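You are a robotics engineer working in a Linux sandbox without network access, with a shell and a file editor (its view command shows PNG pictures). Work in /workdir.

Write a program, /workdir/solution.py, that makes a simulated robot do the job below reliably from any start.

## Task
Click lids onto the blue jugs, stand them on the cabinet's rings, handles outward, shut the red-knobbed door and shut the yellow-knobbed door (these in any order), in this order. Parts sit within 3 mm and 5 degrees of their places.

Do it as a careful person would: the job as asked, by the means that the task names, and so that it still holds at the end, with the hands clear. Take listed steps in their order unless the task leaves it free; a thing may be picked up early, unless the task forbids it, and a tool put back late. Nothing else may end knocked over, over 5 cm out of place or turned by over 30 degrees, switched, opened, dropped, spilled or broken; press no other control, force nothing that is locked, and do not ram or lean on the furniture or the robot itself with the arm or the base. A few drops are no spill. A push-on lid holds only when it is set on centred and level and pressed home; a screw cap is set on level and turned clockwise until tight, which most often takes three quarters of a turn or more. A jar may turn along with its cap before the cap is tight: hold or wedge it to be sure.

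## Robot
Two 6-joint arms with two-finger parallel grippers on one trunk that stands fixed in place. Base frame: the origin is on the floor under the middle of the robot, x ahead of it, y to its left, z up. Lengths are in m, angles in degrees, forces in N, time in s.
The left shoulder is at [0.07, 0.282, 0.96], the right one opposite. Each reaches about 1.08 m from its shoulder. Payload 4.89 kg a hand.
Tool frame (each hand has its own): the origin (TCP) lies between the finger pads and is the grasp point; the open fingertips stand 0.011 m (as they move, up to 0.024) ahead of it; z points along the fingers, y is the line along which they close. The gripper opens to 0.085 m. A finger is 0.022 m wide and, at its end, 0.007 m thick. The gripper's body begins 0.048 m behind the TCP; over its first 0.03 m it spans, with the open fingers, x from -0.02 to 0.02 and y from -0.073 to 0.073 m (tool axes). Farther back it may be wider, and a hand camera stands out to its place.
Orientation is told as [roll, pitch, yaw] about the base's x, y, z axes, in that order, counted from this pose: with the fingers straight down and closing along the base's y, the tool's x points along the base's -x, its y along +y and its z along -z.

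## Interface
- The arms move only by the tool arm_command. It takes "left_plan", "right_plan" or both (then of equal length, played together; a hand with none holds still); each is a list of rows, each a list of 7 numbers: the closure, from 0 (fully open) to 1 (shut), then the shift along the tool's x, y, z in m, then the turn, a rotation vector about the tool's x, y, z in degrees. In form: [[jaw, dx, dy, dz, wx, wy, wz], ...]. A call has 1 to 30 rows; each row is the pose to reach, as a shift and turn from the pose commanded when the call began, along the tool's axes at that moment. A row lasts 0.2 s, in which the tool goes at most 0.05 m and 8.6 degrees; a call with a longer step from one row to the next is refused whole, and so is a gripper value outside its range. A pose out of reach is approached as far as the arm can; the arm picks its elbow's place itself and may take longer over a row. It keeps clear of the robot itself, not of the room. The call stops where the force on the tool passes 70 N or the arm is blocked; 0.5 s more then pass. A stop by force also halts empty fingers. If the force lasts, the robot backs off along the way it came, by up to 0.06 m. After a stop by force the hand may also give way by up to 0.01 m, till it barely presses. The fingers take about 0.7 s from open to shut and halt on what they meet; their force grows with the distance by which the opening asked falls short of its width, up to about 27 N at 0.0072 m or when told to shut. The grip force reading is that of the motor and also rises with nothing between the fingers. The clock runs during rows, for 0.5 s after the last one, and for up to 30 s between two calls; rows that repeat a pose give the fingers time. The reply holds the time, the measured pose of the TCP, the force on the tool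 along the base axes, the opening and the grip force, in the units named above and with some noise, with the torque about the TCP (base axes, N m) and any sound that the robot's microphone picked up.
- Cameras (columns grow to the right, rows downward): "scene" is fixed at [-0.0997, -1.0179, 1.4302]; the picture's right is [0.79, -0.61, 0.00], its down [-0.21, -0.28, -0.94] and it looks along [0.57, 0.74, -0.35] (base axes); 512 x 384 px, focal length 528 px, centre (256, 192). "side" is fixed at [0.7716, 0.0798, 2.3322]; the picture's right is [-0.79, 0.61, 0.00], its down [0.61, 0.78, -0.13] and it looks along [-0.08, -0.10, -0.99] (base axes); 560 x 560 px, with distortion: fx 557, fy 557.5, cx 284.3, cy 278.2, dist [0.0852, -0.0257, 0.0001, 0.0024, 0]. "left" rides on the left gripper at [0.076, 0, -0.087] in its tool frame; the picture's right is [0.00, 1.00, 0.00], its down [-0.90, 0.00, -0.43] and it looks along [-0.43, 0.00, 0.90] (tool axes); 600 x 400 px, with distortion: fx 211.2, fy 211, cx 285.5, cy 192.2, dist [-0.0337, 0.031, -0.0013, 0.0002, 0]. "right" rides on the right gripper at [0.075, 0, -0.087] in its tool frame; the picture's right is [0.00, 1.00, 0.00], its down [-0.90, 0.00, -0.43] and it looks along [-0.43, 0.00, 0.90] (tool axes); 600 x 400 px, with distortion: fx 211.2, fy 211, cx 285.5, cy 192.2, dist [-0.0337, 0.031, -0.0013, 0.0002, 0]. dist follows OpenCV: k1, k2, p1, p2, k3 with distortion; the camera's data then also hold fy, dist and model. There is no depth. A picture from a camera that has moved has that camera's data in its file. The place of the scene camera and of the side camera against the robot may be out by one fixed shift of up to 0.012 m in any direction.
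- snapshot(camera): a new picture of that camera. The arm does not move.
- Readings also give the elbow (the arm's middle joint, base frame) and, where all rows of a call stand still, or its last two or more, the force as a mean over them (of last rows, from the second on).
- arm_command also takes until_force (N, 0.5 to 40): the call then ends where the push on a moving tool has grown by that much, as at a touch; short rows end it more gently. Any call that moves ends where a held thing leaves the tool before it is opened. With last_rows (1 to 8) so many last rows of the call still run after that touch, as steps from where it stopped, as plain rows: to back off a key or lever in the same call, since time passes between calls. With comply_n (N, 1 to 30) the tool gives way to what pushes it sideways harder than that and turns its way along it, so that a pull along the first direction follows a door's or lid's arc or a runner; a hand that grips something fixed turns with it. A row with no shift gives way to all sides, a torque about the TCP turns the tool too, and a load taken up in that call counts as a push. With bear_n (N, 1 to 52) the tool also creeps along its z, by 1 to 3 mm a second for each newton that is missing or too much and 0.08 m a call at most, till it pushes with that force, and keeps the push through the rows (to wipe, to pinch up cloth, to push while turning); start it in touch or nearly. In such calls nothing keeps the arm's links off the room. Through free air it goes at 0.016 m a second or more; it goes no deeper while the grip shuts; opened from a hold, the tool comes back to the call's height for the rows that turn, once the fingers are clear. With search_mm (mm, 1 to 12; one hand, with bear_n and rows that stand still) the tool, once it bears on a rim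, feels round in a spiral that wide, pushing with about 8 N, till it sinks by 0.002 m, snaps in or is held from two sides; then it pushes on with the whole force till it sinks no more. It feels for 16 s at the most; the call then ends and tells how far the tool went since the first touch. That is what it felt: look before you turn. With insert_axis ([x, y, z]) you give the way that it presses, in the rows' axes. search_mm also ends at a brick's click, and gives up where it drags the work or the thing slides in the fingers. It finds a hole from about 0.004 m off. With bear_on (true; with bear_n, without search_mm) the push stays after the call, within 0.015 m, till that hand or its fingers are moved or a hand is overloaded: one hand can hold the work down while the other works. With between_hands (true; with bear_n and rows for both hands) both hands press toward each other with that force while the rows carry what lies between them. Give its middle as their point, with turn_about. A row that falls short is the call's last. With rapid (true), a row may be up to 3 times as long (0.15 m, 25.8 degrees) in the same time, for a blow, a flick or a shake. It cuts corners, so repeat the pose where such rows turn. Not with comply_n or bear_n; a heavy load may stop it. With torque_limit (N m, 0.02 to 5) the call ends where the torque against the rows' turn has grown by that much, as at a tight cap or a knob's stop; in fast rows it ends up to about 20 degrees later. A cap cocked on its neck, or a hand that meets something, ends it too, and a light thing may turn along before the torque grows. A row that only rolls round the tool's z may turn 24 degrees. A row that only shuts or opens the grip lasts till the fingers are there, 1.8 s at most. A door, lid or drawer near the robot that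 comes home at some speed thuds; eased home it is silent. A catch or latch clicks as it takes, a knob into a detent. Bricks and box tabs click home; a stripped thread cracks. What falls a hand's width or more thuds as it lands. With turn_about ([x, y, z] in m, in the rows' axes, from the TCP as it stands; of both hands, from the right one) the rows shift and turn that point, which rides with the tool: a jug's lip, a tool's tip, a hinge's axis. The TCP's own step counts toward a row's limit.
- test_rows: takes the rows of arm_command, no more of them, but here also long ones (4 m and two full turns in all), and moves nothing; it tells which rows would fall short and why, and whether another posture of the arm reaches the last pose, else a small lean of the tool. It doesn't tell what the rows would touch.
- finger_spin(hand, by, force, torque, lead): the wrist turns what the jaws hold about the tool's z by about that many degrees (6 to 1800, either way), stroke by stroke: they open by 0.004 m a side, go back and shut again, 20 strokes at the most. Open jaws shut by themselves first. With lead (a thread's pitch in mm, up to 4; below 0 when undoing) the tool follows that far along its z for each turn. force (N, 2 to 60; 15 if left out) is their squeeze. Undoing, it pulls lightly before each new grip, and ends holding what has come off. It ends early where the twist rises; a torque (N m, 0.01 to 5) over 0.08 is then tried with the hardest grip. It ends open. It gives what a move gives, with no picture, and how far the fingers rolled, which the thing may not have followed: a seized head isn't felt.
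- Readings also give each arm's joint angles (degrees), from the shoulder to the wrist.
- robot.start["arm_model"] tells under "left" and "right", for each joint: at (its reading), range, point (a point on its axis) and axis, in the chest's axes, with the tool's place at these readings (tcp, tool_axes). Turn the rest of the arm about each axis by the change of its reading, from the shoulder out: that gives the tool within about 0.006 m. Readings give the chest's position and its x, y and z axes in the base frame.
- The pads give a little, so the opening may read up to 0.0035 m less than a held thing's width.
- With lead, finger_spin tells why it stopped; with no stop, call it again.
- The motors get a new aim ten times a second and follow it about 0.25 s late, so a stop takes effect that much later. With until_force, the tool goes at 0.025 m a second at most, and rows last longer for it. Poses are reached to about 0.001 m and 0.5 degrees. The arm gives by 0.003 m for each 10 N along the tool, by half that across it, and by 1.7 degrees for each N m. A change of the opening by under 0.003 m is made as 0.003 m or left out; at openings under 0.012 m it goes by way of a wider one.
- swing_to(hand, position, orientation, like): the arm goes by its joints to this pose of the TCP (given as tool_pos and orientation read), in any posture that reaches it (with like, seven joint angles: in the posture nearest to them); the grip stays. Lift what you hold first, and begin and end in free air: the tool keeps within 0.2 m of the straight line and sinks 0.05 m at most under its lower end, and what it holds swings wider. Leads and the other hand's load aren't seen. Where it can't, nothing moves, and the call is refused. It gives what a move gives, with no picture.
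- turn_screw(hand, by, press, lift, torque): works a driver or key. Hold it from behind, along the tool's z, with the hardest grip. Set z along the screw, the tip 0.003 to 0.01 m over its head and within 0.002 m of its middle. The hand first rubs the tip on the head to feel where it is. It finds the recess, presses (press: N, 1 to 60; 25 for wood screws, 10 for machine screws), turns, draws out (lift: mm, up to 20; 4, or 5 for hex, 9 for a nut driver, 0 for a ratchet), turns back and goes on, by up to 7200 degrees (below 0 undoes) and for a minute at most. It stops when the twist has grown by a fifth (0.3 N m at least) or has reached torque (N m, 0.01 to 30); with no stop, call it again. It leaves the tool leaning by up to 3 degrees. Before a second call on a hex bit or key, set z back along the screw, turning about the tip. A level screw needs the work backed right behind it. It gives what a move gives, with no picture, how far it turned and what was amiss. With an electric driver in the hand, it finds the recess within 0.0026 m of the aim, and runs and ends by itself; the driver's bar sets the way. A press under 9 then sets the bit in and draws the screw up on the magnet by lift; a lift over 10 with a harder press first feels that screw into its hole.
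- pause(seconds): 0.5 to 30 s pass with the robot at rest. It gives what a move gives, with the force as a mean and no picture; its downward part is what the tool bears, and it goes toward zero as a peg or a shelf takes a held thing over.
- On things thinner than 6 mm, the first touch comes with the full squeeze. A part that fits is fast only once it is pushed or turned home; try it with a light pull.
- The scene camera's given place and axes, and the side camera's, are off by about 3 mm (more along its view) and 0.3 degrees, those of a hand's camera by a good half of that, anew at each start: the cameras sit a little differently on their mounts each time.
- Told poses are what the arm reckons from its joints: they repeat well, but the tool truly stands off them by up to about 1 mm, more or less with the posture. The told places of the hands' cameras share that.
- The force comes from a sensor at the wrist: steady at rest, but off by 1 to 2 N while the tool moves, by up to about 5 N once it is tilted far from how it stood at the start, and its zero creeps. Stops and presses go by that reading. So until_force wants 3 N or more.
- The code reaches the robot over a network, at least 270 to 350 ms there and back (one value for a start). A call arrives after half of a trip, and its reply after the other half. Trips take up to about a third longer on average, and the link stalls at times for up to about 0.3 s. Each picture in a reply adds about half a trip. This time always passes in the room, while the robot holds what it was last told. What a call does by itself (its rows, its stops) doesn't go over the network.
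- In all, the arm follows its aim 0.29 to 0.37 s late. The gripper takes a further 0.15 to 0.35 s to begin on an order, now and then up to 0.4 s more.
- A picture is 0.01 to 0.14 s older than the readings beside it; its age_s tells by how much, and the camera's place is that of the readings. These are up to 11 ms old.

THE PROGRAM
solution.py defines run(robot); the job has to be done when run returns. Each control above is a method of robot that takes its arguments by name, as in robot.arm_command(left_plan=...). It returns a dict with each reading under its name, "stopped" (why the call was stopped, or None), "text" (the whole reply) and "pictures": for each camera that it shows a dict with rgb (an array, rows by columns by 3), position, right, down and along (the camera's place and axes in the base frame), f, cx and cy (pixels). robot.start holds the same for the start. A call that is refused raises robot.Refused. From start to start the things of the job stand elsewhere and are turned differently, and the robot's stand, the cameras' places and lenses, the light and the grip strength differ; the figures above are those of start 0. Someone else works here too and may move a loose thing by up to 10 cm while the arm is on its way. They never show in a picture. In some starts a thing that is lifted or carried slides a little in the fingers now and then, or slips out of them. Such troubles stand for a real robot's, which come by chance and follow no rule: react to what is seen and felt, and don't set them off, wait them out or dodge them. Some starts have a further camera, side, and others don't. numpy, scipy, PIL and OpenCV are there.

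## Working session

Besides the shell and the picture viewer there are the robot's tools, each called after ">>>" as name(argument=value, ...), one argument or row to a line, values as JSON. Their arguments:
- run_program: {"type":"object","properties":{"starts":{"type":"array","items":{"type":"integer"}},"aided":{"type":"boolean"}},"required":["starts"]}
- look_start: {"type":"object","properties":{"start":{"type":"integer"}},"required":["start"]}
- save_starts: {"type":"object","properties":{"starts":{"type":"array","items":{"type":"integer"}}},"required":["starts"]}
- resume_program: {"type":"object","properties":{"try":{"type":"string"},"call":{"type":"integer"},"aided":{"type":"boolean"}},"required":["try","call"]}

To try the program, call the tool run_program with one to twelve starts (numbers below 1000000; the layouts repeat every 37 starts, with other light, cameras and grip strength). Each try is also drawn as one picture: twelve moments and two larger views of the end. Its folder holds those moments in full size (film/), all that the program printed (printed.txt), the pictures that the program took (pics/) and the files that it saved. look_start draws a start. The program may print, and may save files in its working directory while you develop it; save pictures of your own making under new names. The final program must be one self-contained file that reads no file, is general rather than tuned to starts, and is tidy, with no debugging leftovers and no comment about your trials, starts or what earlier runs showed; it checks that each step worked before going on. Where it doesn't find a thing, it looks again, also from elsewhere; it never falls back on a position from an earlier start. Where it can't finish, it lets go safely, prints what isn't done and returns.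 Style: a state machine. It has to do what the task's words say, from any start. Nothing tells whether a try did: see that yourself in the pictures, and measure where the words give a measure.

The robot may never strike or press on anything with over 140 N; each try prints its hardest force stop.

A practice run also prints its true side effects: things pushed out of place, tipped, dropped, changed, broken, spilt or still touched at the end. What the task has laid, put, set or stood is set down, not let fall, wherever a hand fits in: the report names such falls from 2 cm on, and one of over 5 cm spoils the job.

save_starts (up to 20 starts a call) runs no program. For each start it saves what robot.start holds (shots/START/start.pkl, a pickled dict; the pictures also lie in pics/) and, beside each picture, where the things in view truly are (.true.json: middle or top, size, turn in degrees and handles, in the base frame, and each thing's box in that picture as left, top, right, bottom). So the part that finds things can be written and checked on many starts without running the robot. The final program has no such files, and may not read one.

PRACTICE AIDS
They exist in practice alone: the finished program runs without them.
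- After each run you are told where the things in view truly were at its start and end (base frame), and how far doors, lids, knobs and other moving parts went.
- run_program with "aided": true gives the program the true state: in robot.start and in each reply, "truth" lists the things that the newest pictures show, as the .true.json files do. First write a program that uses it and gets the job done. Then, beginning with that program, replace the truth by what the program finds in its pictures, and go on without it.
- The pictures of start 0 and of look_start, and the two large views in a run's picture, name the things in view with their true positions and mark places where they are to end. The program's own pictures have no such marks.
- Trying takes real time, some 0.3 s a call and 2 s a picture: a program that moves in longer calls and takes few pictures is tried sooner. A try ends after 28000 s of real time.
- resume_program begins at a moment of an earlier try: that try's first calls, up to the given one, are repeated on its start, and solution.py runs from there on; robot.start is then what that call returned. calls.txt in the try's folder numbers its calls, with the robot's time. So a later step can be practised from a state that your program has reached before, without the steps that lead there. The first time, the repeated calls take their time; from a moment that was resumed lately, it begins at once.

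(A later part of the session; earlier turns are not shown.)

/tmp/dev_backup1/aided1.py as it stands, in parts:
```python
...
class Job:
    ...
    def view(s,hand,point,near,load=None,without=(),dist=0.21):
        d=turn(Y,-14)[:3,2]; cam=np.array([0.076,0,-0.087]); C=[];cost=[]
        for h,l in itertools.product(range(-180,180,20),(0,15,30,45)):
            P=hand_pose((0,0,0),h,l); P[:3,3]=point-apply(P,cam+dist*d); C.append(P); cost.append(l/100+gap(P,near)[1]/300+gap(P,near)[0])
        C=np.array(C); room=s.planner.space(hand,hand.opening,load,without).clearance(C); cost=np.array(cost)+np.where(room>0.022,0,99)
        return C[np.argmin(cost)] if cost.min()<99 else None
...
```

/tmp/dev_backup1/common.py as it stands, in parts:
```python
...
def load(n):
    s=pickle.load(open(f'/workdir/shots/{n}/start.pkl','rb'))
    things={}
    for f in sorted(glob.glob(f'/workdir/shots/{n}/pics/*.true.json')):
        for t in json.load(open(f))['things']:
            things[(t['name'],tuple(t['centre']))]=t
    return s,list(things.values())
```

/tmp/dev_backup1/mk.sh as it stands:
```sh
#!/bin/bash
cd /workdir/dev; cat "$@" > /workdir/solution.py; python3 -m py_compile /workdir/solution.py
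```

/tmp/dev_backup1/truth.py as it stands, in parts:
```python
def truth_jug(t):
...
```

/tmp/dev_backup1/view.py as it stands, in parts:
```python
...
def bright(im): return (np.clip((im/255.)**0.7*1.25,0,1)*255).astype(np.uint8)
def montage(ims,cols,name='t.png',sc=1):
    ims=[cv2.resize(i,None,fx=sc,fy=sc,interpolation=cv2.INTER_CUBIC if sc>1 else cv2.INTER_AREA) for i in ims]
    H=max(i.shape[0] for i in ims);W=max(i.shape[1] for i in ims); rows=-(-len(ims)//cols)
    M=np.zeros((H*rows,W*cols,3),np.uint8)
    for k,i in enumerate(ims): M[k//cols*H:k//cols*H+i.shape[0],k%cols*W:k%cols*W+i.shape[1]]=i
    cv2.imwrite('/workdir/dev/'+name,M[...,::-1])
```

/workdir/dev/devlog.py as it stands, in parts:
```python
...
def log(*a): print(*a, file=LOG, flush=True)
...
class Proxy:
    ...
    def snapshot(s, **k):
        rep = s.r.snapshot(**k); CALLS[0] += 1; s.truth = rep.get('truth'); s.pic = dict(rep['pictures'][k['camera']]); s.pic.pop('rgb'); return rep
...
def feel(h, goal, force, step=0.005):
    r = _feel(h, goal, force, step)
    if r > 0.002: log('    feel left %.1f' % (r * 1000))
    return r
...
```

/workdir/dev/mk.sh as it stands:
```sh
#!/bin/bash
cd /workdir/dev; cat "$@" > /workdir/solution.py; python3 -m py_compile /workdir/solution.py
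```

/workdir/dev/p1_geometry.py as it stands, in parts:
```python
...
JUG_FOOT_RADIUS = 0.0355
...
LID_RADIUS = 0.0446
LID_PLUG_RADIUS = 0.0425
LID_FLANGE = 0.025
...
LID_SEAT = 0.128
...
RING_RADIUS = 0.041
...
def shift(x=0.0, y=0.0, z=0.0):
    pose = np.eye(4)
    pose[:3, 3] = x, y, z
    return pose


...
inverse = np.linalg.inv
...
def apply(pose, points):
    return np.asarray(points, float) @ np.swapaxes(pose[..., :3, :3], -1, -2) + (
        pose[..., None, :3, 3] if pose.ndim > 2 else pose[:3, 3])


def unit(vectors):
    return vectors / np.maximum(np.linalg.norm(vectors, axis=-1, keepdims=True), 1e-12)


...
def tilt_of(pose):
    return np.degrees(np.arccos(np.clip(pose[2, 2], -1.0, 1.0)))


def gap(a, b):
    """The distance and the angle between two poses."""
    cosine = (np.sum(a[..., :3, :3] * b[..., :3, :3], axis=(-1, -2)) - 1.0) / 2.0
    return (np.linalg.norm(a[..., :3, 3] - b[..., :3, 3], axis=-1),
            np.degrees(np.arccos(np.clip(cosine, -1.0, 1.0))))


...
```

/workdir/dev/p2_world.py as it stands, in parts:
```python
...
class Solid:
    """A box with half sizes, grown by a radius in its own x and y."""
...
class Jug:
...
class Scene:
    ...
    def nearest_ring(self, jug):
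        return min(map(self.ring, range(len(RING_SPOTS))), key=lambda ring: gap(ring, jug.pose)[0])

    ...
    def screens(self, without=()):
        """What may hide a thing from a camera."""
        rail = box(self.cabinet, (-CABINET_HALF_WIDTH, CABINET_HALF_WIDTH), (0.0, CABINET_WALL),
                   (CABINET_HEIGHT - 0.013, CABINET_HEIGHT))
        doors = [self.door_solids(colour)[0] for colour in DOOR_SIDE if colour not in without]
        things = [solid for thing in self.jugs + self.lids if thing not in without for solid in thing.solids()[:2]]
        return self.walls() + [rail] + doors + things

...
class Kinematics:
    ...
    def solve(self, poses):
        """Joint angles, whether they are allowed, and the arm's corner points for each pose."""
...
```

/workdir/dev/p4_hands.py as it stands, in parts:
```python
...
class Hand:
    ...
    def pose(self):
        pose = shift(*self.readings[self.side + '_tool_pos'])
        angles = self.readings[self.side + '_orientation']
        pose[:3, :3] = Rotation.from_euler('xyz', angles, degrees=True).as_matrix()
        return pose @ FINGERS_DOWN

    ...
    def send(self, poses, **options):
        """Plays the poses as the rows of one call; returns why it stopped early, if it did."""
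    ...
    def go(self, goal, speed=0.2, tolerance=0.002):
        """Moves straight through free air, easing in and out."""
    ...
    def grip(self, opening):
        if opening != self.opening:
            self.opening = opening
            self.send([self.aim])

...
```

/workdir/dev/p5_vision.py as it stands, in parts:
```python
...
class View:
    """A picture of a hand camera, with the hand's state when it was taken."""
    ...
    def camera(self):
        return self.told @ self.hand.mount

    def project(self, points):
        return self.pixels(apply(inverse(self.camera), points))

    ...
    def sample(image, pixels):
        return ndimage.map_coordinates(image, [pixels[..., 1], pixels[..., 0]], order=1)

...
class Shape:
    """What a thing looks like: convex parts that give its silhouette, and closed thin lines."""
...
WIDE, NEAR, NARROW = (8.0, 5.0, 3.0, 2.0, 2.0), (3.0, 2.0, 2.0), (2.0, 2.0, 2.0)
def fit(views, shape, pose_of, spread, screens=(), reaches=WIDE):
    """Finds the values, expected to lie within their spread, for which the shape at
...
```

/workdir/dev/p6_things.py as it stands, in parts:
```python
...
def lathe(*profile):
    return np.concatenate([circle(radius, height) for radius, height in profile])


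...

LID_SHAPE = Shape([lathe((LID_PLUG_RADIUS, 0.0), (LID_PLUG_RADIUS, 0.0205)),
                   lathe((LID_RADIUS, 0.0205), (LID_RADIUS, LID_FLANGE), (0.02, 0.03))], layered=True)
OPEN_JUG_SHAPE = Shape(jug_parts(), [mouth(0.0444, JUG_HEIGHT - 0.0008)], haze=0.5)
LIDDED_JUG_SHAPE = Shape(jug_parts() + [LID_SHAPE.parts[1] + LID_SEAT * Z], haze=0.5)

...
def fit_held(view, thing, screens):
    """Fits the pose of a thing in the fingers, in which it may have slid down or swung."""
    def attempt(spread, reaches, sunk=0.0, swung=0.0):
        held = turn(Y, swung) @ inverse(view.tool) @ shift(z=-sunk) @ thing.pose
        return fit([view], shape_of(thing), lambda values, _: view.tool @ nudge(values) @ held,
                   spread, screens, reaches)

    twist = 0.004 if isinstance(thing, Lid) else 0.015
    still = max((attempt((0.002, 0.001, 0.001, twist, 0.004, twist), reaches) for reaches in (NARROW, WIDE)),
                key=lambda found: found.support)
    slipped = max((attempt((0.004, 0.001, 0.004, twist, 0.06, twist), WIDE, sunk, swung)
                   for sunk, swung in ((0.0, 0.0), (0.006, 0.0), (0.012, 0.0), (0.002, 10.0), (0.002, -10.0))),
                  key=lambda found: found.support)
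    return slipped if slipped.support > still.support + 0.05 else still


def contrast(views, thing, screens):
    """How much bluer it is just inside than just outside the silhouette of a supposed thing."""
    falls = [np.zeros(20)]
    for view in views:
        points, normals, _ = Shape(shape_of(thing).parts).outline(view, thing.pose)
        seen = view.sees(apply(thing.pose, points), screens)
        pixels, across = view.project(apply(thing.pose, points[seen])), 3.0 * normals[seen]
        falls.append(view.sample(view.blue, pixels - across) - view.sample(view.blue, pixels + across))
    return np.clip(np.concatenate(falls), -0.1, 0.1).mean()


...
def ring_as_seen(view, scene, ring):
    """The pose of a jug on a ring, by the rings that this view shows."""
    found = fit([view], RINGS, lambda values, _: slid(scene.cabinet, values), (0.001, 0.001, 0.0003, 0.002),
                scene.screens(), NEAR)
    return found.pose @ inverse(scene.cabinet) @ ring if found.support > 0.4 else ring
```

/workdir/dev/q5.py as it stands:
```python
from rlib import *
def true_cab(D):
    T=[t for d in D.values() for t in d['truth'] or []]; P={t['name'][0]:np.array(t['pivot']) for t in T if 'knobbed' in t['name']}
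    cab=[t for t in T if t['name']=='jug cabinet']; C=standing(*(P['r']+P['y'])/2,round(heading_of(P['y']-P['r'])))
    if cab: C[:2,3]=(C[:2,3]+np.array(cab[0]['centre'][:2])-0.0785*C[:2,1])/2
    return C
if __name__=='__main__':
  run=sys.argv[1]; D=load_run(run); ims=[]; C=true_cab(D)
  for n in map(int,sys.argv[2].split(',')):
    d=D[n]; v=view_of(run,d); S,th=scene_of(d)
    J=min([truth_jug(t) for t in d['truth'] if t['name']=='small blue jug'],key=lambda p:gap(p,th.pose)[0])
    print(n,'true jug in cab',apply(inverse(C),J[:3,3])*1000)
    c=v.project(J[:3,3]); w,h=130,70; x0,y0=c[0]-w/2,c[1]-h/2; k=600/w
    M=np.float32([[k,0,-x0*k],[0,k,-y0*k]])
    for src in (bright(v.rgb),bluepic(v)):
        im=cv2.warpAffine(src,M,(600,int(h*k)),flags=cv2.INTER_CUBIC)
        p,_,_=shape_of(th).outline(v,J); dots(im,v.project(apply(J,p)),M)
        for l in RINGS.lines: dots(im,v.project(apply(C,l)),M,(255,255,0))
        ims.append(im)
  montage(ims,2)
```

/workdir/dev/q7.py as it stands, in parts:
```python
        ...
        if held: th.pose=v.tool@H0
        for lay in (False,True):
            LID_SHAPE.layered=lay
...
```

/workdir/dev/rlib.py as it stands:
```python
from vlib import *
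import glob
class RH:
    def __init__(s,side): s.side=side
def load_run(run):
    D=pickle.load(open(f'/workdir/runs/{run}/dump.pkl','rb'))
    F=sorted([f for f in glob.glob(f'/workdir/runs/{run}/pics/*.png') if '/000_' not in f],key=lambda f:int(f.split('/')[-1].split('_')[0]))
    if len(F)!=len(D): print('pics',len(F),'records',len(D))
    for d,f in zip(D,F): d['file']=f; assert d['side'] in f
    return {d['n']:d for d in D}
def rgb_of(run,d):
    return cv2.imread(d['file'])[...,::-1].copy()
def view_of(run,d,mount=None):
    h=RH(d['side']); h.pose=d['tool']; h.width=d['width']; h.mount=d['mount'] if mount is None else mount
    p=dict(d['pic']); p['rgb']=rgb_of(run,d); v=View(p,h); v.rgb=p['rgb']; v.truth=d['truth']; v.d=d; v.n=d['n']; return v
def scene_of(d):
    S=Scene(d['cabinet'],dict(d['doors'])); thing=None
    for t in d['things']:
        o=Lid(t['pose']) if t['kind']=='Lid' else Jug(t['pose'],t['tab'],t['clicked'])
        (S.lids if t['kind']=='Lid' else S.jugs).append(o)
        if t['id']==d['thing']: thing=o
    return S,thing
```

```bash
cd /workdir/dev; python3 summ.py 012 013 | grep -v "^    #" | cut -c1-200; python3 - <<'EOF'
s=open('p6_things.py').read()
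old=s[s.index("LID_SHAPE = Shape("):s.index("OPEN_JUG_SHAPE =")]
s=s.replace(old,"""LID_TOP = ((0.0443, LID_FLANGE), (0.02, 0.03))
LID_SHAPE = Shape([lathe((LID_PLUG_RADIUS, 0.0), (LID_RADIUS, 0.0205), *LID_TOP), lathe(*LID_TOP)], layered=True)
""")
s=s.replace("[LID_SHAPE.parts[1] + LID_SEAT * Z]","[lathe((LID_RADIUS, 0.0205), *LID_TOP) + LID_SEAT * Z]")
old=s[s.index("    twist = 0.004 if"):s.index("def contrast(")]
s=s.replace(old,"""    twist, swing, swings = (0.004, 0.008, ()) if isinstance(thing, Lid) else (0.015, 0.06, (10.0, -10.0))
    still = max((attempt((0.002, 0.001, 0.001, twist, 0.004, twist), reaches) for reaches in (NARROW, WIDE)),
                key=lambda found: found.support)
    slips = [(sunk, 0.0) for sunk in (0.0, 0.006, 0.012)] + [(0.002, swung) for swung in swings]
    slipped = max((attempt((0.004, 0.001, 0.004, twist, swing, twist), WIDE, *slip) for slip in slips),
                  key=lambda found: found.support)
    return slipped if slipped.support > still.support + 0.05 else still


""")
open('p6_things.py','w').write(s)
EOF
sed -i 's/for lay in (False,True)/for lay in (True,)/' q7.py; python3 q7.py
```

```text
012_start13 END {'move': 10, 'seat': 1} real=735 pecks 1 minsup [0.55, 0.56] slips 1 
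    final [-0.5  0.4] 0deg [-0.3  1.1] -1deg [ 1.  -1.7] 0deg
012_start2 END {'move': 7, 'seat': 1} real=612 pecks 0 minsup [0.51, 0.55] slips 2 
    final [0.5 2.2] -1deg [-0.6  0.8] 0deg [1.  0.8] 0deg
013_start0 END {'move': 11, 'seat': 1, 'trouble': 2} real=835 pecks 0 minsup [0.51, 0.52] slips 3 shelve: the left arm fell short of a pose | recover: the left arm fell short of a pose | 
    final [ 0.7 -4. ] -1deg [0.  0.2] -1deg [-0.1  1.6] -1deg
013_start16 END {'trouble': 1, 'move': 11, 'seat': 1} real=765 pecks 0 minsup [0.54, 0.54] slips 3 survey: a jug nearby has left its place | 
    final [1.9 2.2] -2deg [-0.3 -1.8] 0deg [-0.4  2.2] -1deg
013_start17 END {'trouble': 5} real=73 pecks 0 minsup [] slips 0 : there is no way for the left arm | recover: there is no way for the left arm | the hands are not clear: there is no way for the left 
013_start3 END {'move': 14, 'seat': 1, 'trouble': 5} real=818 pecks 0 minsup [0.05, 0.5] slips 9  the right arm was stopped: stopped in row 9 (right hand): the held thing left the tool; the commanded 
013_start32 END {'move': 15, 'trouble': 5, 'seat': 1, 'stuck': 1} real=1107 pecks 14 minsup [0.5, 0.52] slips 11 r way in | seat_lid: the lid does not go onto the jug | shelve: a jug nearby has left i
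013_start35 END {'move': 12, 'seat': 1, 'trouble': 1} real=1513 pecks 0 minsup [0.71, 0.71] slips 0 approach: a jug nearby has left its place | Not done: 2 of 3 jugs without a lid. | Not done: 3 of 3 
    TIME CAP
012_start2 122 [-0.04  1.56  0.06] 0.60 tilt true 0 fit 0.1
012_start13 88 [-0.87  0.39 -0.73] 0.55 tilt true 0 fit 0.3
012_start13 89 [-0.92  0.38 -0.73] 0.54 tilt true 0 fit 0.3
012_start13 91 [ 0.28  0.13 -1.21] 0.57 tilt true 0 fit 0.1
012_start13 93 [-0.38 -0.52 -0.87] 0.56 tilt true 0 fit 0.3
013_start3 54 [ 1.12  0.28 -1.57] 0.73 tilt true 2 fit 0.1
013_start3 55 [ 1.12  0.25 -1.62] 0.71 tilt true 2 fit 0.1
013_start3 57 [ 1.92  0.02 -2.32] 0.83 tilt true 2 fit 0.0
013_start32 88 [-0.03 -0.18  0.71] 0.60 tilt true 0 fit 0.2
013_start32 205 [ 2.04 -0.22  0.74] 0.67 tilt true 6 fit 6.5
013_start32 226 [1.5  0.07 0.06] 0.65 tilt true 9 fit 8.5
013_start32 229 [ 1.33 -0.18  1.41] 0.75 tilt true 8 fit 7.9
013_start32 231 [ 1.31 -0.7   1.01] 0.70 tilt true 6 fit 5.9
013_start32 252 [ 1.65 -0.43  0.68] 0.67 tilt true 8 fit 7.9
013_start32 255 [ 1.3  -0.08  1.28] 0.76 tilt true 8 fit 7.6
013_start32 257 [ 1.09 -0.27  0.47] 0.70 tilt true 4 fit 4.4
013_start32 323 [ 2.06 -1.23 -1.07] 0.59 tilt true 0 fit 0.2
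013_start32 324 [ 2.96 -0.89 -1.39] 0.58 tilt true 0 fit 0.2
013_start35 55 [ 0.13 -0.16 -1.58] 0.71 tilt true 0 fit 1.6
013_start35 58 [ 0.02  0.11 -1.33] 0.70 tilt true 0 fit 1.8
(False, 'approach', True) 51 mean [1.2  0.23 0.17 0.91 0.01] sd [0.5  0.53 1.35 0.06 0.03] minsup 0.78
(False, 'take', True) 23 mean [0.98 0.4  0.12 0.75 0.01] sd [0.49 0.54 1.34 0.05 0.03] minsup 0.60
(True, 'carry', True) 21 mean [ 0.97  0.08 -0.56  0.7   0.11] sd [0.75 0.59 0.86 0.07 0.65] minsup 0.55
(True, 'seat_lid', True) 66 mean [ 1.03  0.04 -0.48  0.71  0.16] sd [0.73 0.63 0.93 0.07 0.61] minsup 0.54
(True, 'take', True) 23 mean [ 1.08  0.24 -0.68  0.8   0.34] sd [0.59 0.5  0.98 0.04 0.38] minsup 0.71
```

```bash
cd /workdir/dev; python3 - <<'EOF'
s=open('p6_things.py').read()
old=s[s.index("LID_TOP = "):s.index("OPEN_JUG_SHAPE =")]
s=s.replace(old,"""LID_SHAPE = Shape([lathe((LID_PLUG_RADIUS, 0.0), (LID_PLUG_RADIUS, 0.0205)),
                   lathe((LID_RADIUS, 0.0205), (LID_RADIUS, LID_FLANGE), (0.02, 0.03))], layered=True)
""")
s=s.replace("[lathe((LID_RADIUS, 0.0205), *LID_TOP) + LID_SEAT * Z]","[LID_SHAPE.parts[1] + LID_SEAT * Z]")
s=s.replace("(0.004, 0.008, ())","(0.004, 0.004, ())")
open('p6_things.py','w').write(s)
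EOF
python3 q7.py
```

```text
012_start13 88 [-1.03  0.42 -0.13] 0.50 tilt true 0 fit 0.3
012_start13 89 [-1.16  0.4  -0.1 ] 0.48 tilt true 0 fit 0.3
012_start13 91 [ 0.02  0.25 -0.68] 0.45 tilt true 0 fit 0.2
012_start13 93 [-0.58 -0.51 -0.24] 0.50 tilt true 0 fit 0.2
013_start3 54 [ 0.56  0.25 -1.11] 0.68 tilt true 2 fit 0.1
013_start3 55 [ 0.65  0.24 -1.14] 0.71 tilt true 2 fit 0.1
013_start3 57 [ 1.49  0.02 -1.81] 0.76 tilt true 2 fit 0.1
013_start3 181 [0.34 0.3  0.12] 0.58 tilt true 1 fit 0.5
013_start32 205 [ 0.87 -0.12  1.18] 0.57 tilt true 6 fit 6.5
013_start32 226 [-0.07  0.3   0.53] 0.48 tilt true 9 fit 8.4
013_start32 229 [ 0.36 -0.15  2.15] 0.68 tilt true 8 fit 8.0
013_start32 231 [-0.04 -0.87  1.95] 0.63 tilt true 6 fit 5.8
013_start32 252 [ 0.23 -0.12  1.18] 0.53 tilt true 8 fit 7.9
013_start32 255 [ 0.36 -0.06  2.04] 0.68 tilt true 8 fit 7.7
013_start32 257 [-0.28 -0.51  1.31] 0.61 tilt true 4 fit 4.3
(False, 'approach', True) 51 mean [0.82 0.24 0.24 0.91 0.01] sd [0.6  0.54 1.33 0.08 0.03] minsup 0.61
(False, 'take', True) 23 mean [0.24 0.43 0.19 0.74 0.01] sd [0.33 0.56 1.36 0.05 0.03] minsup 0.59
(True, 'carry', True) 21 mean [-0.07  0.03  0.2   0.68 -0.01] sd [0.67 0.66 0.87 0.07 0.51] minsup 0.50
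(True, 'seat_lid', True) 66 mean [0.05 0.02 0.23 0.68 0.02] sd [0.63 0.66 0.92 0.08 0.47] minsup 0.45
(True, 'take', True) 23 mean [ 0.45  0.25 -0.13  0.77  0.12] sd [0.47 0.47 0.99 0.05 0.15] minsup 0.71
```

```bash
cd /workdir/dev; cat > q8.py <<'EOF'
# predicted final place of a shelved jug (held view + touch) against the truth
from q5 import *
np.set_printoptions(precision=1, suppress=True, linewidth=200)
R=sys.argv[1:] or ['012_start2','012_start13','013_start0','013_start3','013_start16','013_start32']
def foot_fit(v,th,pose,haze):
    FOOT=Shape([lathe((JUG_FOOT_RADIUS,0.0),(0.0366,0.004),(0.0382,0.033))],haze=haze)
    top=Solid(pose@shift(z=0.08),(0.0,0.0,0.055),0.05)
    f=fit([v],FOOT,lambda values,_: v.camera@shift(*values,0)@inverse(v.camera)@pose,(0.002,0.002),[top],NEAR)
    return f.pose
E=[]
for run in R:
    D=load_run(run); C=true_cab(D); L=list(D.values())
    for i,d in enumerate(L):
        if d['state']=='shelve' and d['load']!=d['thing'] and L[i-1]['state']=='shelve':
            touch=d['tool']@shift(z=0.06); h=L[i-1]; v=view_of(run,h); S,th=scene_of(h); ring0=S.nearest_ring(th)
            J=min([truth_jug(t) for t in d['truth'] if t['name']=='small blue jug'],key=lambda p:gap(p,ring0)[0])
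            true=apply(inverse(Scene(C).nearest_ring(Jug(J))),J[:3,3])[:2]*1000
            k=i
            while L[k]['state']!='take': k-=1
            _,t0=scene_of(L[k]); H0=inverse(L[k]['tool'])@t0.pose
            ring=ring_as_seen(v,S,ring0); row=[]
            th.pose=v.tool@H0; scr=S.screens((th,))
            for haze in (0.5,1.2):
                LIDDED_JUG_SHAPE.haze=haze; p0=fit_held(v,th,scr).pose
                for p in (p0,foot_fit(v,th,p0,0.3),foot_fit(v,th,p0,1.0))[:3 if haze>1 else 1]:
                    edge=apply(touch@inverse(v.tool)@p,JUG_FOOT_RADIUS*X); eye=apply(touch@inverse(v.tool),v.camera[:3,3]); ray=edge-eye
                    edge=edge-(edge[2]-ring[2,3])*ray/ray[2]
                    row+=list((apply(inverse(ring),edge)[:2]-[JUG_FOOT_RADIUS,0])*1000-true)
                row.append(tilt_of(touch@inverse(v.tool)@p0))
            LIDDED_JUG_SHAPE.haze=0.5
            print(run,d['n'],'true',true,'pred-true',np.array(row)); E.append(row)
E=np.array(E); np.set_printoptions(precision=2); print(E.mean(0)); print(E.std(0))
EOF
python3 q8.py
```

```text
012_start2 190 true [-2.2  0.5] pred-true [ 1.9 -0.7  0.4  2.  -0.8  1.7 -0.8  1.7 -0.7  0.4]
012_start2 223 true [-0.8 -0.6] pred-true [1.4 0.2 1.1 1.2 0.3 1.6 0.1 1.1 0.1 0.6]
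012_start2 257 true [-0.8  1. ] pred-true [ 1.1 -0.7  0.1  0.9 -0.8  1.1 -1.   0.9 -1.   0.1]
012_start13 221 true [-0.4 -0.5] pred-true [0.6 1.2 0.3 0.6 1.2 0.6 1.  0.6 1.  0.3]
012_start13 276 true [1.7 1. ] pred-true [-1.4 -0.6  0.5 -1.4 -0.6 -1.5 -0.7 -1.8 -0.7  0.5]
012_start13 330 true [-1.1 -0.3] pred-true [ 0.3  0.9  0.3 -1.   1.   0.6  0.  -0.8  0.7  0.6]
013_start0 226 true [4.  0.7] pred-true [-2.2 -0.1  0.3 -1.5 -0.1 -2.5 -0.2 -1.5 -0.1  0.2]
013_start0 254 true [-2.3  1.8] pred-true [ 3.7 -0.9  0.2  3.7 -0.9  3.5 -1.   3.3 -1.   0.2]
013_start0 281 true [-0.2  0. ] pred-true [ 0.6 -0.2  1.2  0.7 -0.2  0.4 -0.1  0.2 -0.   1.2]
013_start0 385 true [-1.6 -0.1] pred-true [1.6 0.8 0.4 1.6 0.8 1.5 0.7 1.4 0.7 0.4]
013_start3 374 true [ 1.2 -0. ] pred-true [ 5.3 -1.3  3.8  5.5 -1.3  4.7 -1.4  5.3 -1.5  3.8]
013_start3 433 true [-0.2  0.7] pred-true [ 0.3 -1.   0.3  0.5 -1.  -0.1 -1.3  0.1 -1.2  0.3]
013_start16 240 true [ 1.8 -0.2] pred-true [ 3.9 -0.3  0.4  3.6 -0.3  4.2 -0.6  3.7 -0.6  0.1]
013_start16 315 true [-2.2  1.9] pred-true [ 3.2 -1.   0.2  3.3 -0.9  3.  -1.   3.1 -1.   0.2]
013_start16 367 true [-2.2 -0.4] pred-true [1.8 1.1 0.3 1.8 1.1 1.9 0.9 1.4 1.  0.3]
013_start32 398 true [2.8 0.3] pred-true [ 2.3 -0.4  0.5  1.9 -0.4  2.6 -0.5  1.8 -0.4  0.1]
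013_start32 512 true [0.8 2.4] pred-true [-2.9 -1.1  3.7 -1.9 -2.2 -3.3 -2.2 -2.2 -2.3  0.6]
013_start32 618 true [-3.2  0.1] pred-true [2.1 1.1 0.4 1.9 1.1 2.2 0.8 1.5 1.  0.5]
[ 1.31 -0.17  0.79  1.3  -0.22  1.23 -0.4   1.09 -0.33  0.56]
[2.03 0.82 1.07 1.92 0.92 2.09 0.87 1.92 0.92 0.82]
```

```bash
cd /workdir/dev; cat base.py | head -60; awk '/ shelve #/,/off ring/' ../runs/013_start16/log.txt | cut -c1-160
```

```text
import numpy as np, cv2, time, pickle
from scipy.spatial.transform import Rotation as Rot
DOWN=np.diag([-1.,1.,-1.])
def rot(axis,deg): return Rot.from_rotvec(np.radians(deg)*np.asarray(axis,float)/np.linalg.norm(axis)).as_matrix()
def tool_axes(yaw,tilt=0.,roll=0.):
    """fingers lean by tilt from straight down toward heading yaw; roll about the fingers"""
    return rot([0,0,1],yaw)@rot([0,1,0],-tilt)@DOWN@rot([0,0,1],roll)
def from_rpy(o): return Rot.from_euler('xyz',o,degrees=True).as_matrix()@DOWN
def to_rpy(R): return Rot.from_matrix(R@DOWN).as_euler('xyz',degrees=True)
def ik(side,p,R,flip=1):
    s=1 if side=='right' else -1
    b=np.array([0.06,-s*0.42,0.96]); z=R[:,2]
    w=np.asarray(p)-0.242*z-b
    d=np.hypot(w[0],w[1])
    if d<0.14: return None
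    a=np.arctan2(w[1],w[0])-np.arcsin(s*0.134/d)
    f=np.array([np.cos(a),np.sin(a),0]); n=np.array([-np.sin(a),np.cos(a),0])
    e=np.cross(z,n); e=flip*e/np.linalg.norm(e)
    w4=w-0.1*e; r,h=w4@f,w4[2]
    c=(r*r+h*h-0.4255**2-0.392**2)/(2*0.4255*0.392)
    if abs(c)>1: return None
    q3=np.arccos(c); q2=np.arctan2(r,h)-np.arctan2(0.392*np.sin(q3),0.4255+0.392*c)
    q4=np.degrees(q2+q3-np.arctan2(e@f,e[2]))+90; q4=(q4+76)%360-76
    z0=np.cross(n,e)
    q5=90-s*np.degrees(np.arctan2(np.cross(z0,z)@e,z0@z)); q5=(q5+180)%360-180
    q6=s*np.degrees(np.arctan2(np.cross(-e,R[:,0])@z,-e@R[:,0]))
    return np.array([s*np.degrees(a),np.degrees(q2),0,np.degrees(q3),q4,q5,q6])
class Dev:
    def __init__(s,robot):
        s.r=robot; s.last=dict(robot.start); s.jaw={'left':0.,'right':0.}; s.pics=[]; s.truth=robot.start.get('truth')
    def take(s,rep):
        s.last.update(rep); return rep
    def pose(s,h): return np.array(s.last[h+'_tool_pos']),from_rpy(s.last[h+'_orientation'])
    def move(s,h,p,R=None,jaw=None,step=0.04,turn=8.,hold=0,**kw):
        p0,R0=s.pose(h); R=R0 if R is None else R; p=np.asarray(p,float)
        if jaw is not None: s.jaw[h]=jaw
        w=Rot.from_matrix(R0.T@R).as_rotvec(); d=R0.T@(p-p0)
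        n=int(max(1,np.ceil(np.linalg.norm(d)/step),np.ceil(np.degrees(np.linalg.norm(w))/turn)))
        if n+hold>30:
            s.move(h,(p0+p)/2,R0@Rot.from_rotvec(w/2).as_matrix(),jaw,step,turn,**kw); return s.move(h,p,R,jaw,step,turn,hold,**kw)
        rows=[[s.jaw[h],*(d*k/n).tolist(),*(np.degrees(w)*k/n).tolist()] for k in list(range(1,n+1))+[n]*hold]
        rep=s.take(s.r.arm_command(**{h+'_plan':rows},**kw))
        p1,R1=s.pose(h)
        print('move',h,'t=%.1f'%rep['time'],'at',p1.round(4),'err',((p1-p)*1000).round(1),'%.2f'%np.degrees(np.linalg.norm(Rot.from_matrix(R1.T@R).as_rotvec())),'F',rep[h+'_ft_force'],'w',rep[h+'_gripper_width'],rep['stopped'] or '',rep.get('sound',''))
        return rep
    def grip(s,h,jaw):
        s.jaw[h]=jaw
        rep=s.take(s.r.arm_command(**{h+'_plan':[[jaw,0,0,0,0,0,0]]}))
        print('grip',h,rep[h+'_gripper_width'],rep[h+'_grip_force'],rep[h+'_ft_force'],rep[h+'_ft_torque']); return rep
    def snap(s,c,tag=''):
        rep=s.take(s.r.snapshot(camera=c)); p=dict(rep['pictures'][c]); p['cam']=c; p['tag']=tag; p['truth']=rep.get('truth')
        p['read']={k:v for k,v in rep.items() if k not in('pictures','truth','text')}
        s.pics.append(p); return p
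    def save(s,name='dump.pkl'): pickle.dump(s.pics,open(name,'wb'))
def things(truth,name):
    if isinstance(truth,dict): truth=truth.get('things',truth)
    return [t for t in truth if t['name']==name]
 shelve #220 t=468 real=382 
    held #225 Jug sup 0.84 cnt 155 w 0.0231 moved [ 5.5 -0.1 -3.7] 0.9deg err [ 2.8  0.5 -2.8] [ 2.6 -0.3 -4.1] dyaw -0 tilt 1/1
    ring seen off [-0.2  0.2  0.1]
      #227 l stop='touch' F=[2.  1.2 3.8] w=0.0231 []
    feel left 3.3
    lowered to -3.7
    held #229 Jug sup 0.87 cnt 152 w 0.0231 moved [ 4.2 -0.3  1.4] 1.4deg err [ 3.4  0.7 -2.4] [ 4.  -0.1 -4.2] dyaw -0 tilt 0/1
    ring seen off [-0.3  0.2  0.2]
      #231 l stop='touch' F=[2.1 1.1 3.9] w=0.0231 []
    feel left 3.1
    lowered to -3.7
    held #233 Jug sup 0.87 cnt 151 w 0.0231 moved [ 4.8 -0.2  0.4] 1.8deg err [ 4.3  0.5 -3.6] [ 4.7 -0.3 -5.9] dyaw -0 tilt 0/2
    ring seen off [-0.3  0.1  0.2]
      #237 l stop='touch' F=[1.5 1.7 3.5] w=0.0231 []
    lowered to -4.9
    locate #240 Jug n1 sup 0.74/0.74 cnt 151 moved [0.2 0.7 0. ] 0.0deg err [ 3.2  0.3 -0.4] [3.2 0.3 0.1] dyaw 0 tilt 0/0
    off ring [-0.6 -0.5  0.2] 0.0deg True
 shelve #304 t=683 real=589 
    held #309 Jug sup 0.79 cnt 151 w 0.0237 moved [-0.5  0.6 -0.5] 0.2deg err [-0.5  0.1  0.6] [-0.4 -1.3  0.2] dyaw 2 tilt 1/0
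    ring seen off [-0.9  0.3  0.1]
      #312 r stop='touch' F=[-0.7  1.3  3.3] w=0.0237 []
    feel left 7.2
    lowered to 0.7
    locate #315 Jug n1 sup 0.84/0.84 cnt 157 moved [ 2.4 -0.6  0. ] 0.0deg err [ 1.8  0.4 -0.5] [ 2.8 -2.5 -0. ] dyaw 2 tilt 0/0
    off ring [-3.2  0.9  0.1] -0.1deg True
 shelve #356 t=808 real=680 
    held #361 Jug sup 0.87 cnt 150 w 0.0231 moved [-0.6  0.2  0.2] 0.2deg err [-1.   0.1  0.7] [-1.  -0.2  0.1] dyaw 0 tilt 1/0
    ring seen off [-0.3 -0.8  0.1]
      #364 l stop='touch' F=[2.1 1.2 4.1] w=0.0231 []
    feel left 7.6
    lowered to 1.1
    locate #367 Jug n1 sup 0.80/0.80 cnt 158 moved [ 1.6 -0.8  0. ] 0.0deg err [ 0.6 -0.6 -0.5] [ 0.6 -1.6  0. ] dyaw 1 tilt 0/0
    off ring [-2.  -0.1  0.1] 0.0deg True
```

```bash
cd /workdir/dev; cat > exp5.py <<'EOF'

import pickle
np.set_printoptions(precision=2, suppress=True, linewidth=200)
def run(robot):
    R = dict(robot.start); P = []
    class H(Hand):
        def __init__(s): s.robot, s.side, s.readings = robot, 'right', R; s.load = None; s.opening = 0.0
    h = H(); R.update(robot.pause(seconds=0.5)); h.aim = h.pose; A = h.aim
    def snap(tag):
        rep = robot.snapshot(camera='right'); p = rep['pictures']['right']
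        P.append(dict(tag=tag, pic=p, tool=h.pose, width=h.width, truth=rep.get('truth')))
        J = [t for t in rep.get('truth', []) if t['name'] == 'small blue jug']; J = min(J, key=lambda t: np.linalg.norm(t['centre'] - h.pose[:3, 3]))
        print(tag, (h.pose - A)[:3, 3] * 1000, 'F', h.force, 'T', np.array(R['right_ft_torque']), J['centre'], J['tilt'], J['foot_top_z'])
    snap('raised')
    h.go(shift(z=-0.014) @ A, 0.05); h.send([h.aim] * 3); snap('14')
    for d in (17, 18, 19, 20, 21, 22):
        h.send([shift(z=-d / 1000) @ A] * 4); snap(str(d))
    h.go(shift(z=-0.010) @ A, 0.05); h.send([h.aim] * 3); snap('up')
    h.feel(shift(z=-0.027) @ A, 3.5, 0.0012); snap('feel'); h.send([h.aim] * 3); snap('feel rest')
    h.grip(0.042); snap('open'); B = h.aim
    h.go(B @ shift(z=-0.06), 0.1); snap('back')
    h.go(B, 0.05); snap('in'); h.grip(0.0); snap('regrip')
    out = unit(-B[:3, 2] * [1, 1, 0])
    h.go(shift(*0.003 * out) @ B, 0.02); snap('slid 3 out'); h.grip(0.042); snap('open'); h.go(B, 0.05); snap('in')
    pickle.dump(P, open('dump.pkl', 'wb'))
EOF
./mk.sh p[1-6]_*.py exp5.py; ls ../runs | tail -3
```

```text
013_start3
013_start32
013_start35
```

>>> resume_program(
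  try="013_start16",
  call=309,
  aided=true,
)

```text
start 16: the program ran to its end; ended at 742 s after 38 calls; force stops 0; side effects: none; picture: runs/014_start16/film.png
truly, at the start (base frame, m): small blue jug middle [0.836, 0.354, 0.796], turned -13.0 degrees; small blue jug middle [0.742, 0.479, 0.744], turned -171.0 degrees; small blue jug middle [0.799, -0.378, 0.796], turned -107.0 degrees; blue lid middle [0.909, 0.197, 0.745], turned 118.0 degrees; blue lid middle [0.672, -0.065, 0.745], turned -80.0 degrees; blue lid middle [0.672, -0.19, 0.745], turned -40.0 degrees; red-knobbed door middle [0.703, 0.159, 0.851], turned to 112.0 degrees (shut 0.0, open 120.0); yellow-knobbed door middle [0.703, -0.289, 0.851], turned to 112.0 degrees (shut 0.0, open 120.0)
truly, at the end (base frame, m): small blue jug middle [0.862, 0.048, 0.806], turned -91.0 degrees; small blue jug middle [0.862, -0.065, 0.806], turned -90.0 degrees; small blue jug middle [0.783, -0.437, 0.796], turned -90.0 degrees; blue lid middle [0.879, 0.048, 0.883], turned 79.0 degrees; blue lid middle [0.801, -0.437, 0.873], turned -72.0 degrees; blue lid middle [0.88, -0.065, 0.883], turned -20.0 degrees; red-knobbed door middle [0.703, 0.159, 0.851], turned to 112.0 degrees (shut 0.0, open 120.0); yellow-knobbed door middle [0.703, -0.289, 0.851], turned to 112.0 degrees (shut 0.0, open 120.0); jug cabinet middle [0.867, -0.065, 0.849], turned -90.0 degrees; pine board middle [0.78, -0.065, 0.722], turned -90.0 degrees; plastic cup middle [1.11, 0.18, 0.76], turned -100.0 degrees; tumbler middle [1.15, 0.04, 0.756], turned 180.0 degrees; bottle cap middle [1.15, -0.09, 0.918], turned -90.0 degrees; cordial bottle middle [1.15, -0.09, 0.816], turned -90.0 degrees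; bamboo board middle [0.792, -0.065, 0.452], turned -90.0 degrees
truly, parts that move: red-knobbed door turns from 0 (shut) to 120 (open) degrees: 112 at the start, 112 to 112 on the way, 112 at the end; yellow-knobbed door turns from 0 (shut) to 120 (open) degrees: 112 at the start, 112 to 112 on the way, 112 at the end; left glass door turns from 0 (shut) to 95 (open) degrees: 0 at the start, 0 to 0 on the way, 0 at the end; teal gift box front wall turns from 90 (shut) to 0 (open) degrees: 0 at the start, 0 to 0 on the way, 0 at the end
raised [0. 0. 0.] F [-0.8  1.8  2. ] T [-0.14  0.37 -0.23] [0.865, 0.048, 0.825] 1 [0.75, 0.899]
14 [  0.2  -0.1 -13.9] F [-0.9  1.7  2. ] T [-0.13  0.37 -0.2 ] [0.864, 0.048, 0.811] 1 [0.736, 0.886]
17 [  0.   0. -17.] F [-0.6  1.1  2.2] T [-0.09  0.41 -0.13] [0.864, 0.048, 0.808] 1 [0.733, 0.883]
18 [  0.2  -0.2 -18.2] F [-0.6  1.5  1.9] T [-0.11  0.38 -0.17] [0.864, 0.048, 0.807] 1 [0.732, 0.881]
19 [ -0.1   0.  -19.1] F [-0.4  1.6  3.4] T [-0.14  0.38 -0.2 ] [0.865, 0.048, 0.806] 1 [0.732, 0.881]
20 [ -0.5   0.  -19.5] F [-1.4  1.3  4.9] T [-0.12  0.24 -0.15] [0.864, 0.048, 0.806] 1 [0.732, 0.88]
21 [ -0.8   0.3 -19.6] F [-1.   1.4  5.4] T [-0.2   0.19 -0.17] [0.865, 0.048, 0.806] 0 [0.732, 0.879]
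22 [ -1.2   0.3 -19.8] F [-1.   1.3  7.6] T [-0.21  0.24 -0.16] [0.864, 0.048, 0.806] 0 [0.732, 0.879]
up [ -0.1   0.7 -10. ] F [-0.3  1.4  1.5] T [-0.1   0.34 -0.19] [0.865, 0.048, 0.815] 0 [0.741, 0.889]
feel [ -0.5   0.8 -19.6] F [-0.8  2.2  2.9] T [-0.17  0.27 -0.24] [0.865, 0.048, 0.806] 0 [0.732, 0.879]
feel rest [ -0.4   0.7 -19.6] F [-0.7  1.8  2.6] T [-0.13  0.3  -0.21] [0.865, 0.048, 0.806] 0 [0.732, 0.879]
open [ -0.4   0.7 -19.6] F [-0.5  2.   2.7] T [-0.14  0.32 -0.25] [0.865, 0.048, 0.806] 0 [0.732, 0.879]
back [-54.2   0.6   6.5] F [-0.8  1.6  2. ] T [-0.11  0.23 -0.22] [0.865, 0.048, 0.806] 0 [0.732, 0.879]
in [ -0.3   0.  -19.6] F [-0.9  1.7  2.8] T [-0.12  0.33 -0.21] [0.865, 0.048, 0.806] 0 [0.732, 0.879]
regrip [ -0.4   0.  -19.5] F [-0.8  1.8  2.6] T [-0.12  0.3  -0.19] [0.865, 0.048, 0.806] 0 [0.732, 0.879]
slid 3 out [ -3.8   0.1 -19.6] F [-0.7  2.   2.1] T [-0.13  0.28 -0.25] [0.862, 0.048, 0.806] 0 [0.732, 0.879]
open [ -3.7   0.1 -19.6] F [-0.8  1.9  2.3] T [-0.12  0.27 -0.24] [0.862, 0.048, 0.806] 0 [0.732, 0.879]
in [ -0.2   0.7 -19.7] F [-0.6  1.5  2.6] T [-0.12  0.32 -0.19] [0.862, 0.048, 0.806] 0 [0.732, 0.879]
```

```bash
cd /workdir/dev; cat > q9.py <<'EOF'
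from rlib import *
P=pickle.load(open('/workdir/runs/014_start16/dump.pkl','rb')); ims=[]
for k in (0,9,11,13,17,12):
    p=P[k]; h=RH('right'); h.pose=p['tool']; h.width=p['width']; h.mount=np.eye(4); v=View(p['pic'],h)
    x0,y0,w,hh=225,(15 if k!=12 else 55),130,75; s=600/w; M=np.float32([[s,0,-x0*s],[0,s,-y0*s]])
    im=cv2.warpAffine(bright(p['pic']['rgb']),M,(600,int(hh*s)),flags=cv2.INTER_CUBIC); cv2.putText(im,f"{k} {p['tag']}",(5,18),0,0.6,(255,255,0),1); ims.append(im)
montage(ims,2)
EOF
python3 q9.py
```

```text
(no output)
```

View /workdir/dev/t.png

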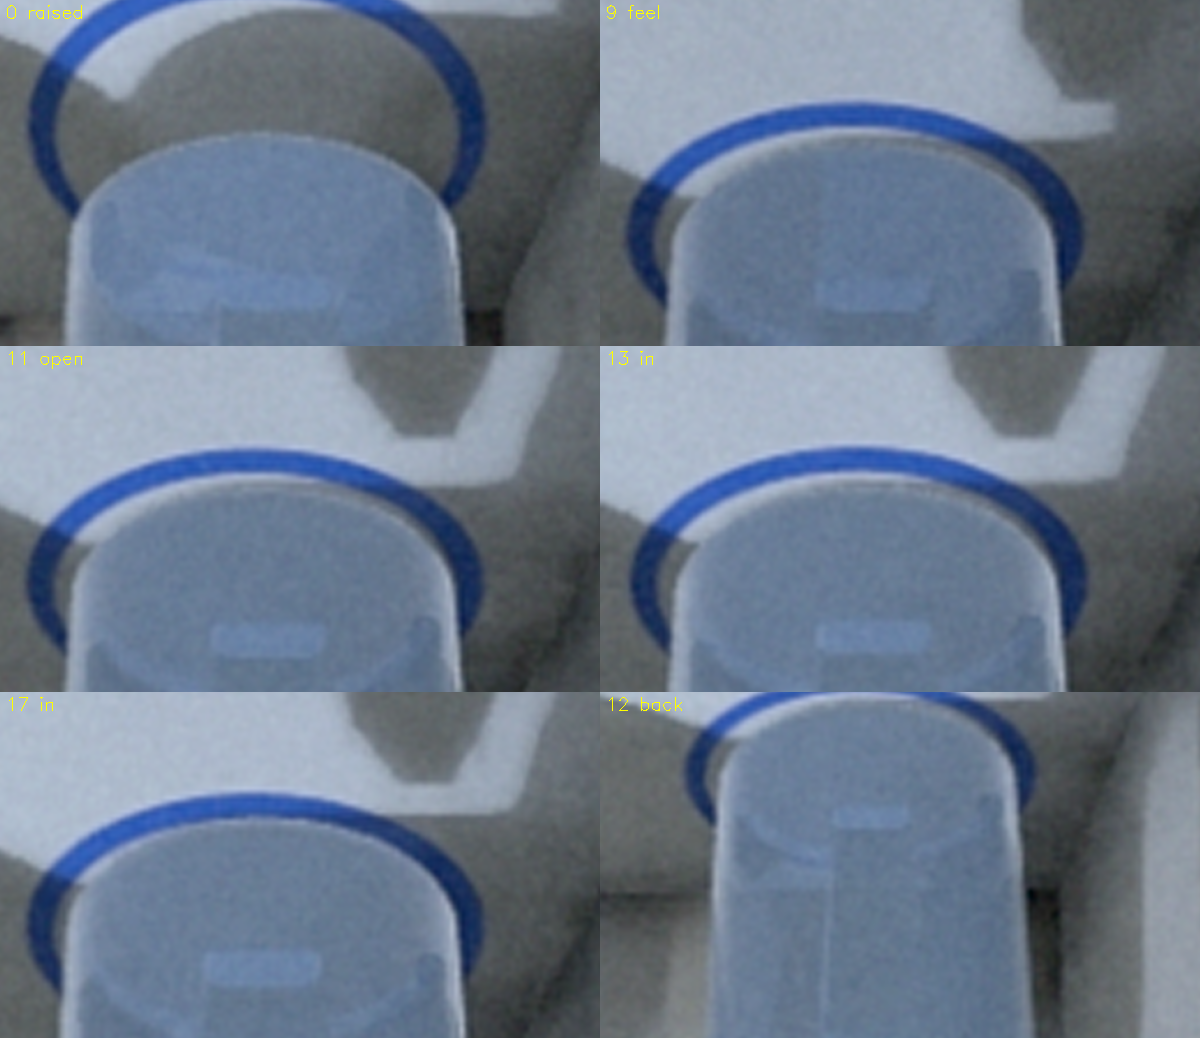

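```bash
cd /workdir/dev; cat > q10.py <<'EOF'
from q5 import *
from scipy.special import ndtr
np.set_printoptions(precision=1, suppress=True, linewidth=200)
def foot_offset(view, ring, channel='crisp', blur=1.0, span=66):
    angles = np.radians(np.arange(-span, span+1, 4.0)); ways = np.c_[np.cos(angles), np.sin(angles), 0*angles]
    radii = np.arange(0.025, 0.052, 0.0004)
    lines = RING_RADIUS + np.arange(-0.003, 0.0031, 0.0002); gaps = np.arange(0.0, 0.0125, 0.0002)
    out=[]
    for way in ways:
        px = view.project(apply(ring, way * radii[:, None])); prof = view.sample(getattr(view, channel), px)
        tang = unit(np.diff(view.project(apply(ring, RING_RADIUS*way + np.cross(Z, way)*[[0.0],[0.001]])),axis=0))[0]
        d=(px[-1]-px[0])/(radii[-1]-radii[0]); sigma = blur/abs(d[0]*tang[1]-d[1]*tang[0])
        L,G=np.meshgrid(lines,gaps,indexing='ij'); L=L[...,None];G=G[...,None]
        jug=ndtr((L-G-radii)/sigma); line=np.maximum(ndtr((np.minimum(L+0.002,9)-radii)/sigma)-ndtr((np.maximum(L-0.002,L-G)-radii)/sigma),0)
        A=np.stack([np.ones_like(jug),line,jug],-1); N=np.swapaxes(A,-1,-2)@A+1e-6*np.eye(3); b=prof@A
        c=np.linalg.solve(N,b[...,None])[...,0]; cost=prof@prof-np.sum(c*b,-1)
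        cost[(c[...,1]<0)|(c[...,2]<0)]=9
        out.append(cost.min(0))
    out=np.array(out); out=out/out.min(1,keepdims=True); out=np.log(out)
    grid=np.mgrid[-0.005:0.0051:0.0001,-0.005:0.0051:0.0001].reshape(2,-1).T
    g=(RING_RADIUS-JUG_FOOT_RADIUS)-grid@ways[:,:2].T
    tot=sum(np.interp(g[:,k],gaps,out[k]) for k in range(len(ways)))
    return grid[tot.argmin()]*1000, tot.min()/len(ways)
def samples():
    P=pickle.load(open('/workdir/runs/014_start16/dump.pkl','rb')); d=load_run('013_start16')[309]; S,th=scene_of(d); C=true_cab(load_run('013_start16'))
    for k in (9,11,12,13,15,16,17):
        p=P[k]; h=RH('right'); h.pose=p['tool']; h.width=p['width']; h.mount=d['mount']; yield '014 %d %s'%(k,p['tag']),View(p['pic'],h),S,S.nearest_ring(th),p['truth'],C
    for run in ['012_start2','012_start13','013_start0','013_start3','013_start16','013_start32']:
        D=load_run(run); C=true_cab(D)
        for d in D.values():
            if d['state']=='shelve' and d['load']!=d['thing']:
                S,th=scene_of(d); yield run+' %d'%d['n'],view_of(run,d),S,S.nearest_ring(th),d['truth'],C
def true_off(T,C,ring0):
    J=min([truth_jug(t) for t in T if t['name']=='small blue jug'],key=lambda p:gap(p,ring0)[0]); R=Scene(C).nearest_ring(Jug(J))
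    L=min([np.array(t['centre']) for t in T if t['name']=='blue lid'],key=lambda c:np.linalg.norm(c-J[:3,3]))
    return apply(inverse(R),J[:3,3])[:2]*1000,apply(inverse(R),L)[:2]*1000
if __name__=='__main__':
  E=[]
  for name,v,S,ring0,T,C in samples():
    ring=ring_as_seen(v,S,ring0); a,b=true_off(T,C,ring0); r=[foot_offset(v,ring,ch,bl) for ch,bl in (('crisp',1.0),('crisp',1.4),('blue',1.1))]
    print('%-16s'%name,'true',a,b,*[f'{x} {c:.2f}' for x,c in r],sep='  '); E.append(np.r_[tuple(x-(a+b)/2 for x,c in r)+(a-b,)])
  E=np.array(E)[7:]; print(E.mean(0),E.std(0))
EOF
python3 q10.py
```

```text
014 9 feel        true  [-1.2 -0.1]  [-0.8 -0.7]  [-1.6 -1.5] 0.07  [-1.5 -1.4] 0.15  [-1.6 -1.2] 0.04
014 11 open       true  [-1.2 -0.4]  [-0.8 -0.7]  [-0.7 -2.5] 0.16  [-0.8 -2.1] 0.20  [-1.2 -1.8] 0.04
014 12 back       true  [-1.2 -0.4]  [-0.8 -0.7]  [-0.1 -2.3] 0.19  [-1.1 -1.1] 0.54  [-1.  -1.7] 0.06
014 13 in         true  [-1.2 -0.4]  [-0.8 -0.7]  [-0.7 -2.2] 0.15  [-0.8 -1.9] 0.18  [-1.1 -1.6] 0.05
014 15 slid 3 out  true  [ 1.8 -0.4]  [ 3.2 -0.7]  [ 3.5 -1.4] 0.27  [ 3.6 -1.2] 0.14  [ 2.4 -0.6] 0.30
014 16 open       true  [ 1.8 -0.4]  [ 3.2 -0.7]  [ 3.5 -1.5] 0.25  [ 3.6 -1.4] 0.11  [ 2.2 -0.9] 0.25
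014 17 in         true  [ 1.8 -0.4]  [ 3.2 -0.7]  [ 3.4 -1.6] 0.28  [ 3.6 -1.5] 0.15  [ 2.2 -0.6] 0.26
012_start2 190    true  [-2.2  0.5]  [-1.3  0.9]  [-3.7  0.2] 0.09  [-3.2  0.3] 0.25  [-3.2  0.6] 0.14
012_start2 223    true  [-0.8 -0.6]  [ 0.1 -1.3]  [ 1.6 -0.8] 0.10  [ 0.8 -0.4] 0.51  [ 0.8 -0.5] 0.20
012_start2 257    true  [-0.8  1. ]  [-0.6  1. ]  [1.8 3.2] 0.14  [-0.9  0.6] 0.19  [-0.9  0.2] 0.13
012_start13 221   true  [-0.4 -0.5]  [0.4 0.2]  [3.1 1.8] 0.26  [-0.8 -0.8] 0.53  [-0.9 -0.2] 0.08
012_start13 276   true  [1.7 1. ]  [2.5 0.2]  [3.7 0.1] 0.18  [ 2.2 -0.5] 0.43  [ 1.1 -0.1] 0.10
012_start13 330   true  [-1.1 -0.3]  [ 0.4 -0.6]  [0.4 0.1] 0.16  [-0.1  0. ] 0.86  [-0.3  0. ] 0.27
013_start0 226    true  [4.  0.7]  [4.1 0.4]  [ 4.5 -0.8] 0.45  [ 5.1 -0.2] 0.41  [3.  0.5] 0.34
013_start0 254    true  [-2.3  1.8]  [-1.5  1.1]  [-2.9  1.1] 0.20  [-2.9  1.9] 0.47  [-3.  1.] 0.17
013_start0 281    true  [-0.2  0. ]  [0.6 0.4]  [1.3 0.6] 0.21  [-0.6  0.5] 0.58  [-0.5 -0.1] 0.19
013_start0 385    true  [-1.6 -0.1]  [-0.1 -0.4]  [-0.7  0.6] 0.23  [-0.8  0.4] 0.85  [-1.   0.5] 0.30
013_start3 374    true  [ 1.2 -0. ]  [2.  0.4]  [3.7 0.3] 0.38  [ 1.9 -0.8] 0.83  [ 1.8 -0.3] 0.27
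013_start3 433    true  [-0.2  0.7]  [-0.1  0.4]  [0.9 0.9] 0.20  [-0.8  0.8] 0.49  [-0.8 -0.2] 0.12
013_start16 240   true  [ 1.8 -0.2]  [ 2.2 -0.2]  [ 4.1 -0.8] 0.45  [ 2.6 -1.1] 0.47  [ 1.9 -0.4] 0.23
013_start16 315   true  [-2.2  1.9]  [-0.8  1.3]  [-1.5  1.5] 0.33  [-1.9  2. ] 0.60  [-1.9  1.3] 0.23
013_start16 367   true  [-2.2 -0.4]  [-1.8  0.3]  [-2.   0.4] 0.13  [-1.8  0.4] 0.60  [-2.1  0.4] 0.19
013_start32 398   true  [2.8 0.3]  [3.2 0.3]  [ 4.5 -0.8] 0.48  [ 5.1 -0.8] 0.57  [ 2.5 -0.2] 0.43
013_start32 512   true  [0.8 2.4]  [2.2 2.8]  [2.8 2.3] 0.12  [0.8 3.2] 1.06  [1.3 2.1] 0.25
013_start32 618   true  [-3.2  0.1]  [-2.8 -0.3]  [-3.3 -0.1] 0.14  [-3.  -0.1] 0.55  [-3.4  0. ] 0.18
[ 0.9  0.1 -0.  -0.1 -0.4 -0.2 -0.8  0.1] [1.2 0.9 0.8 0.6 0.6 0.4 0.5 0.5]
```

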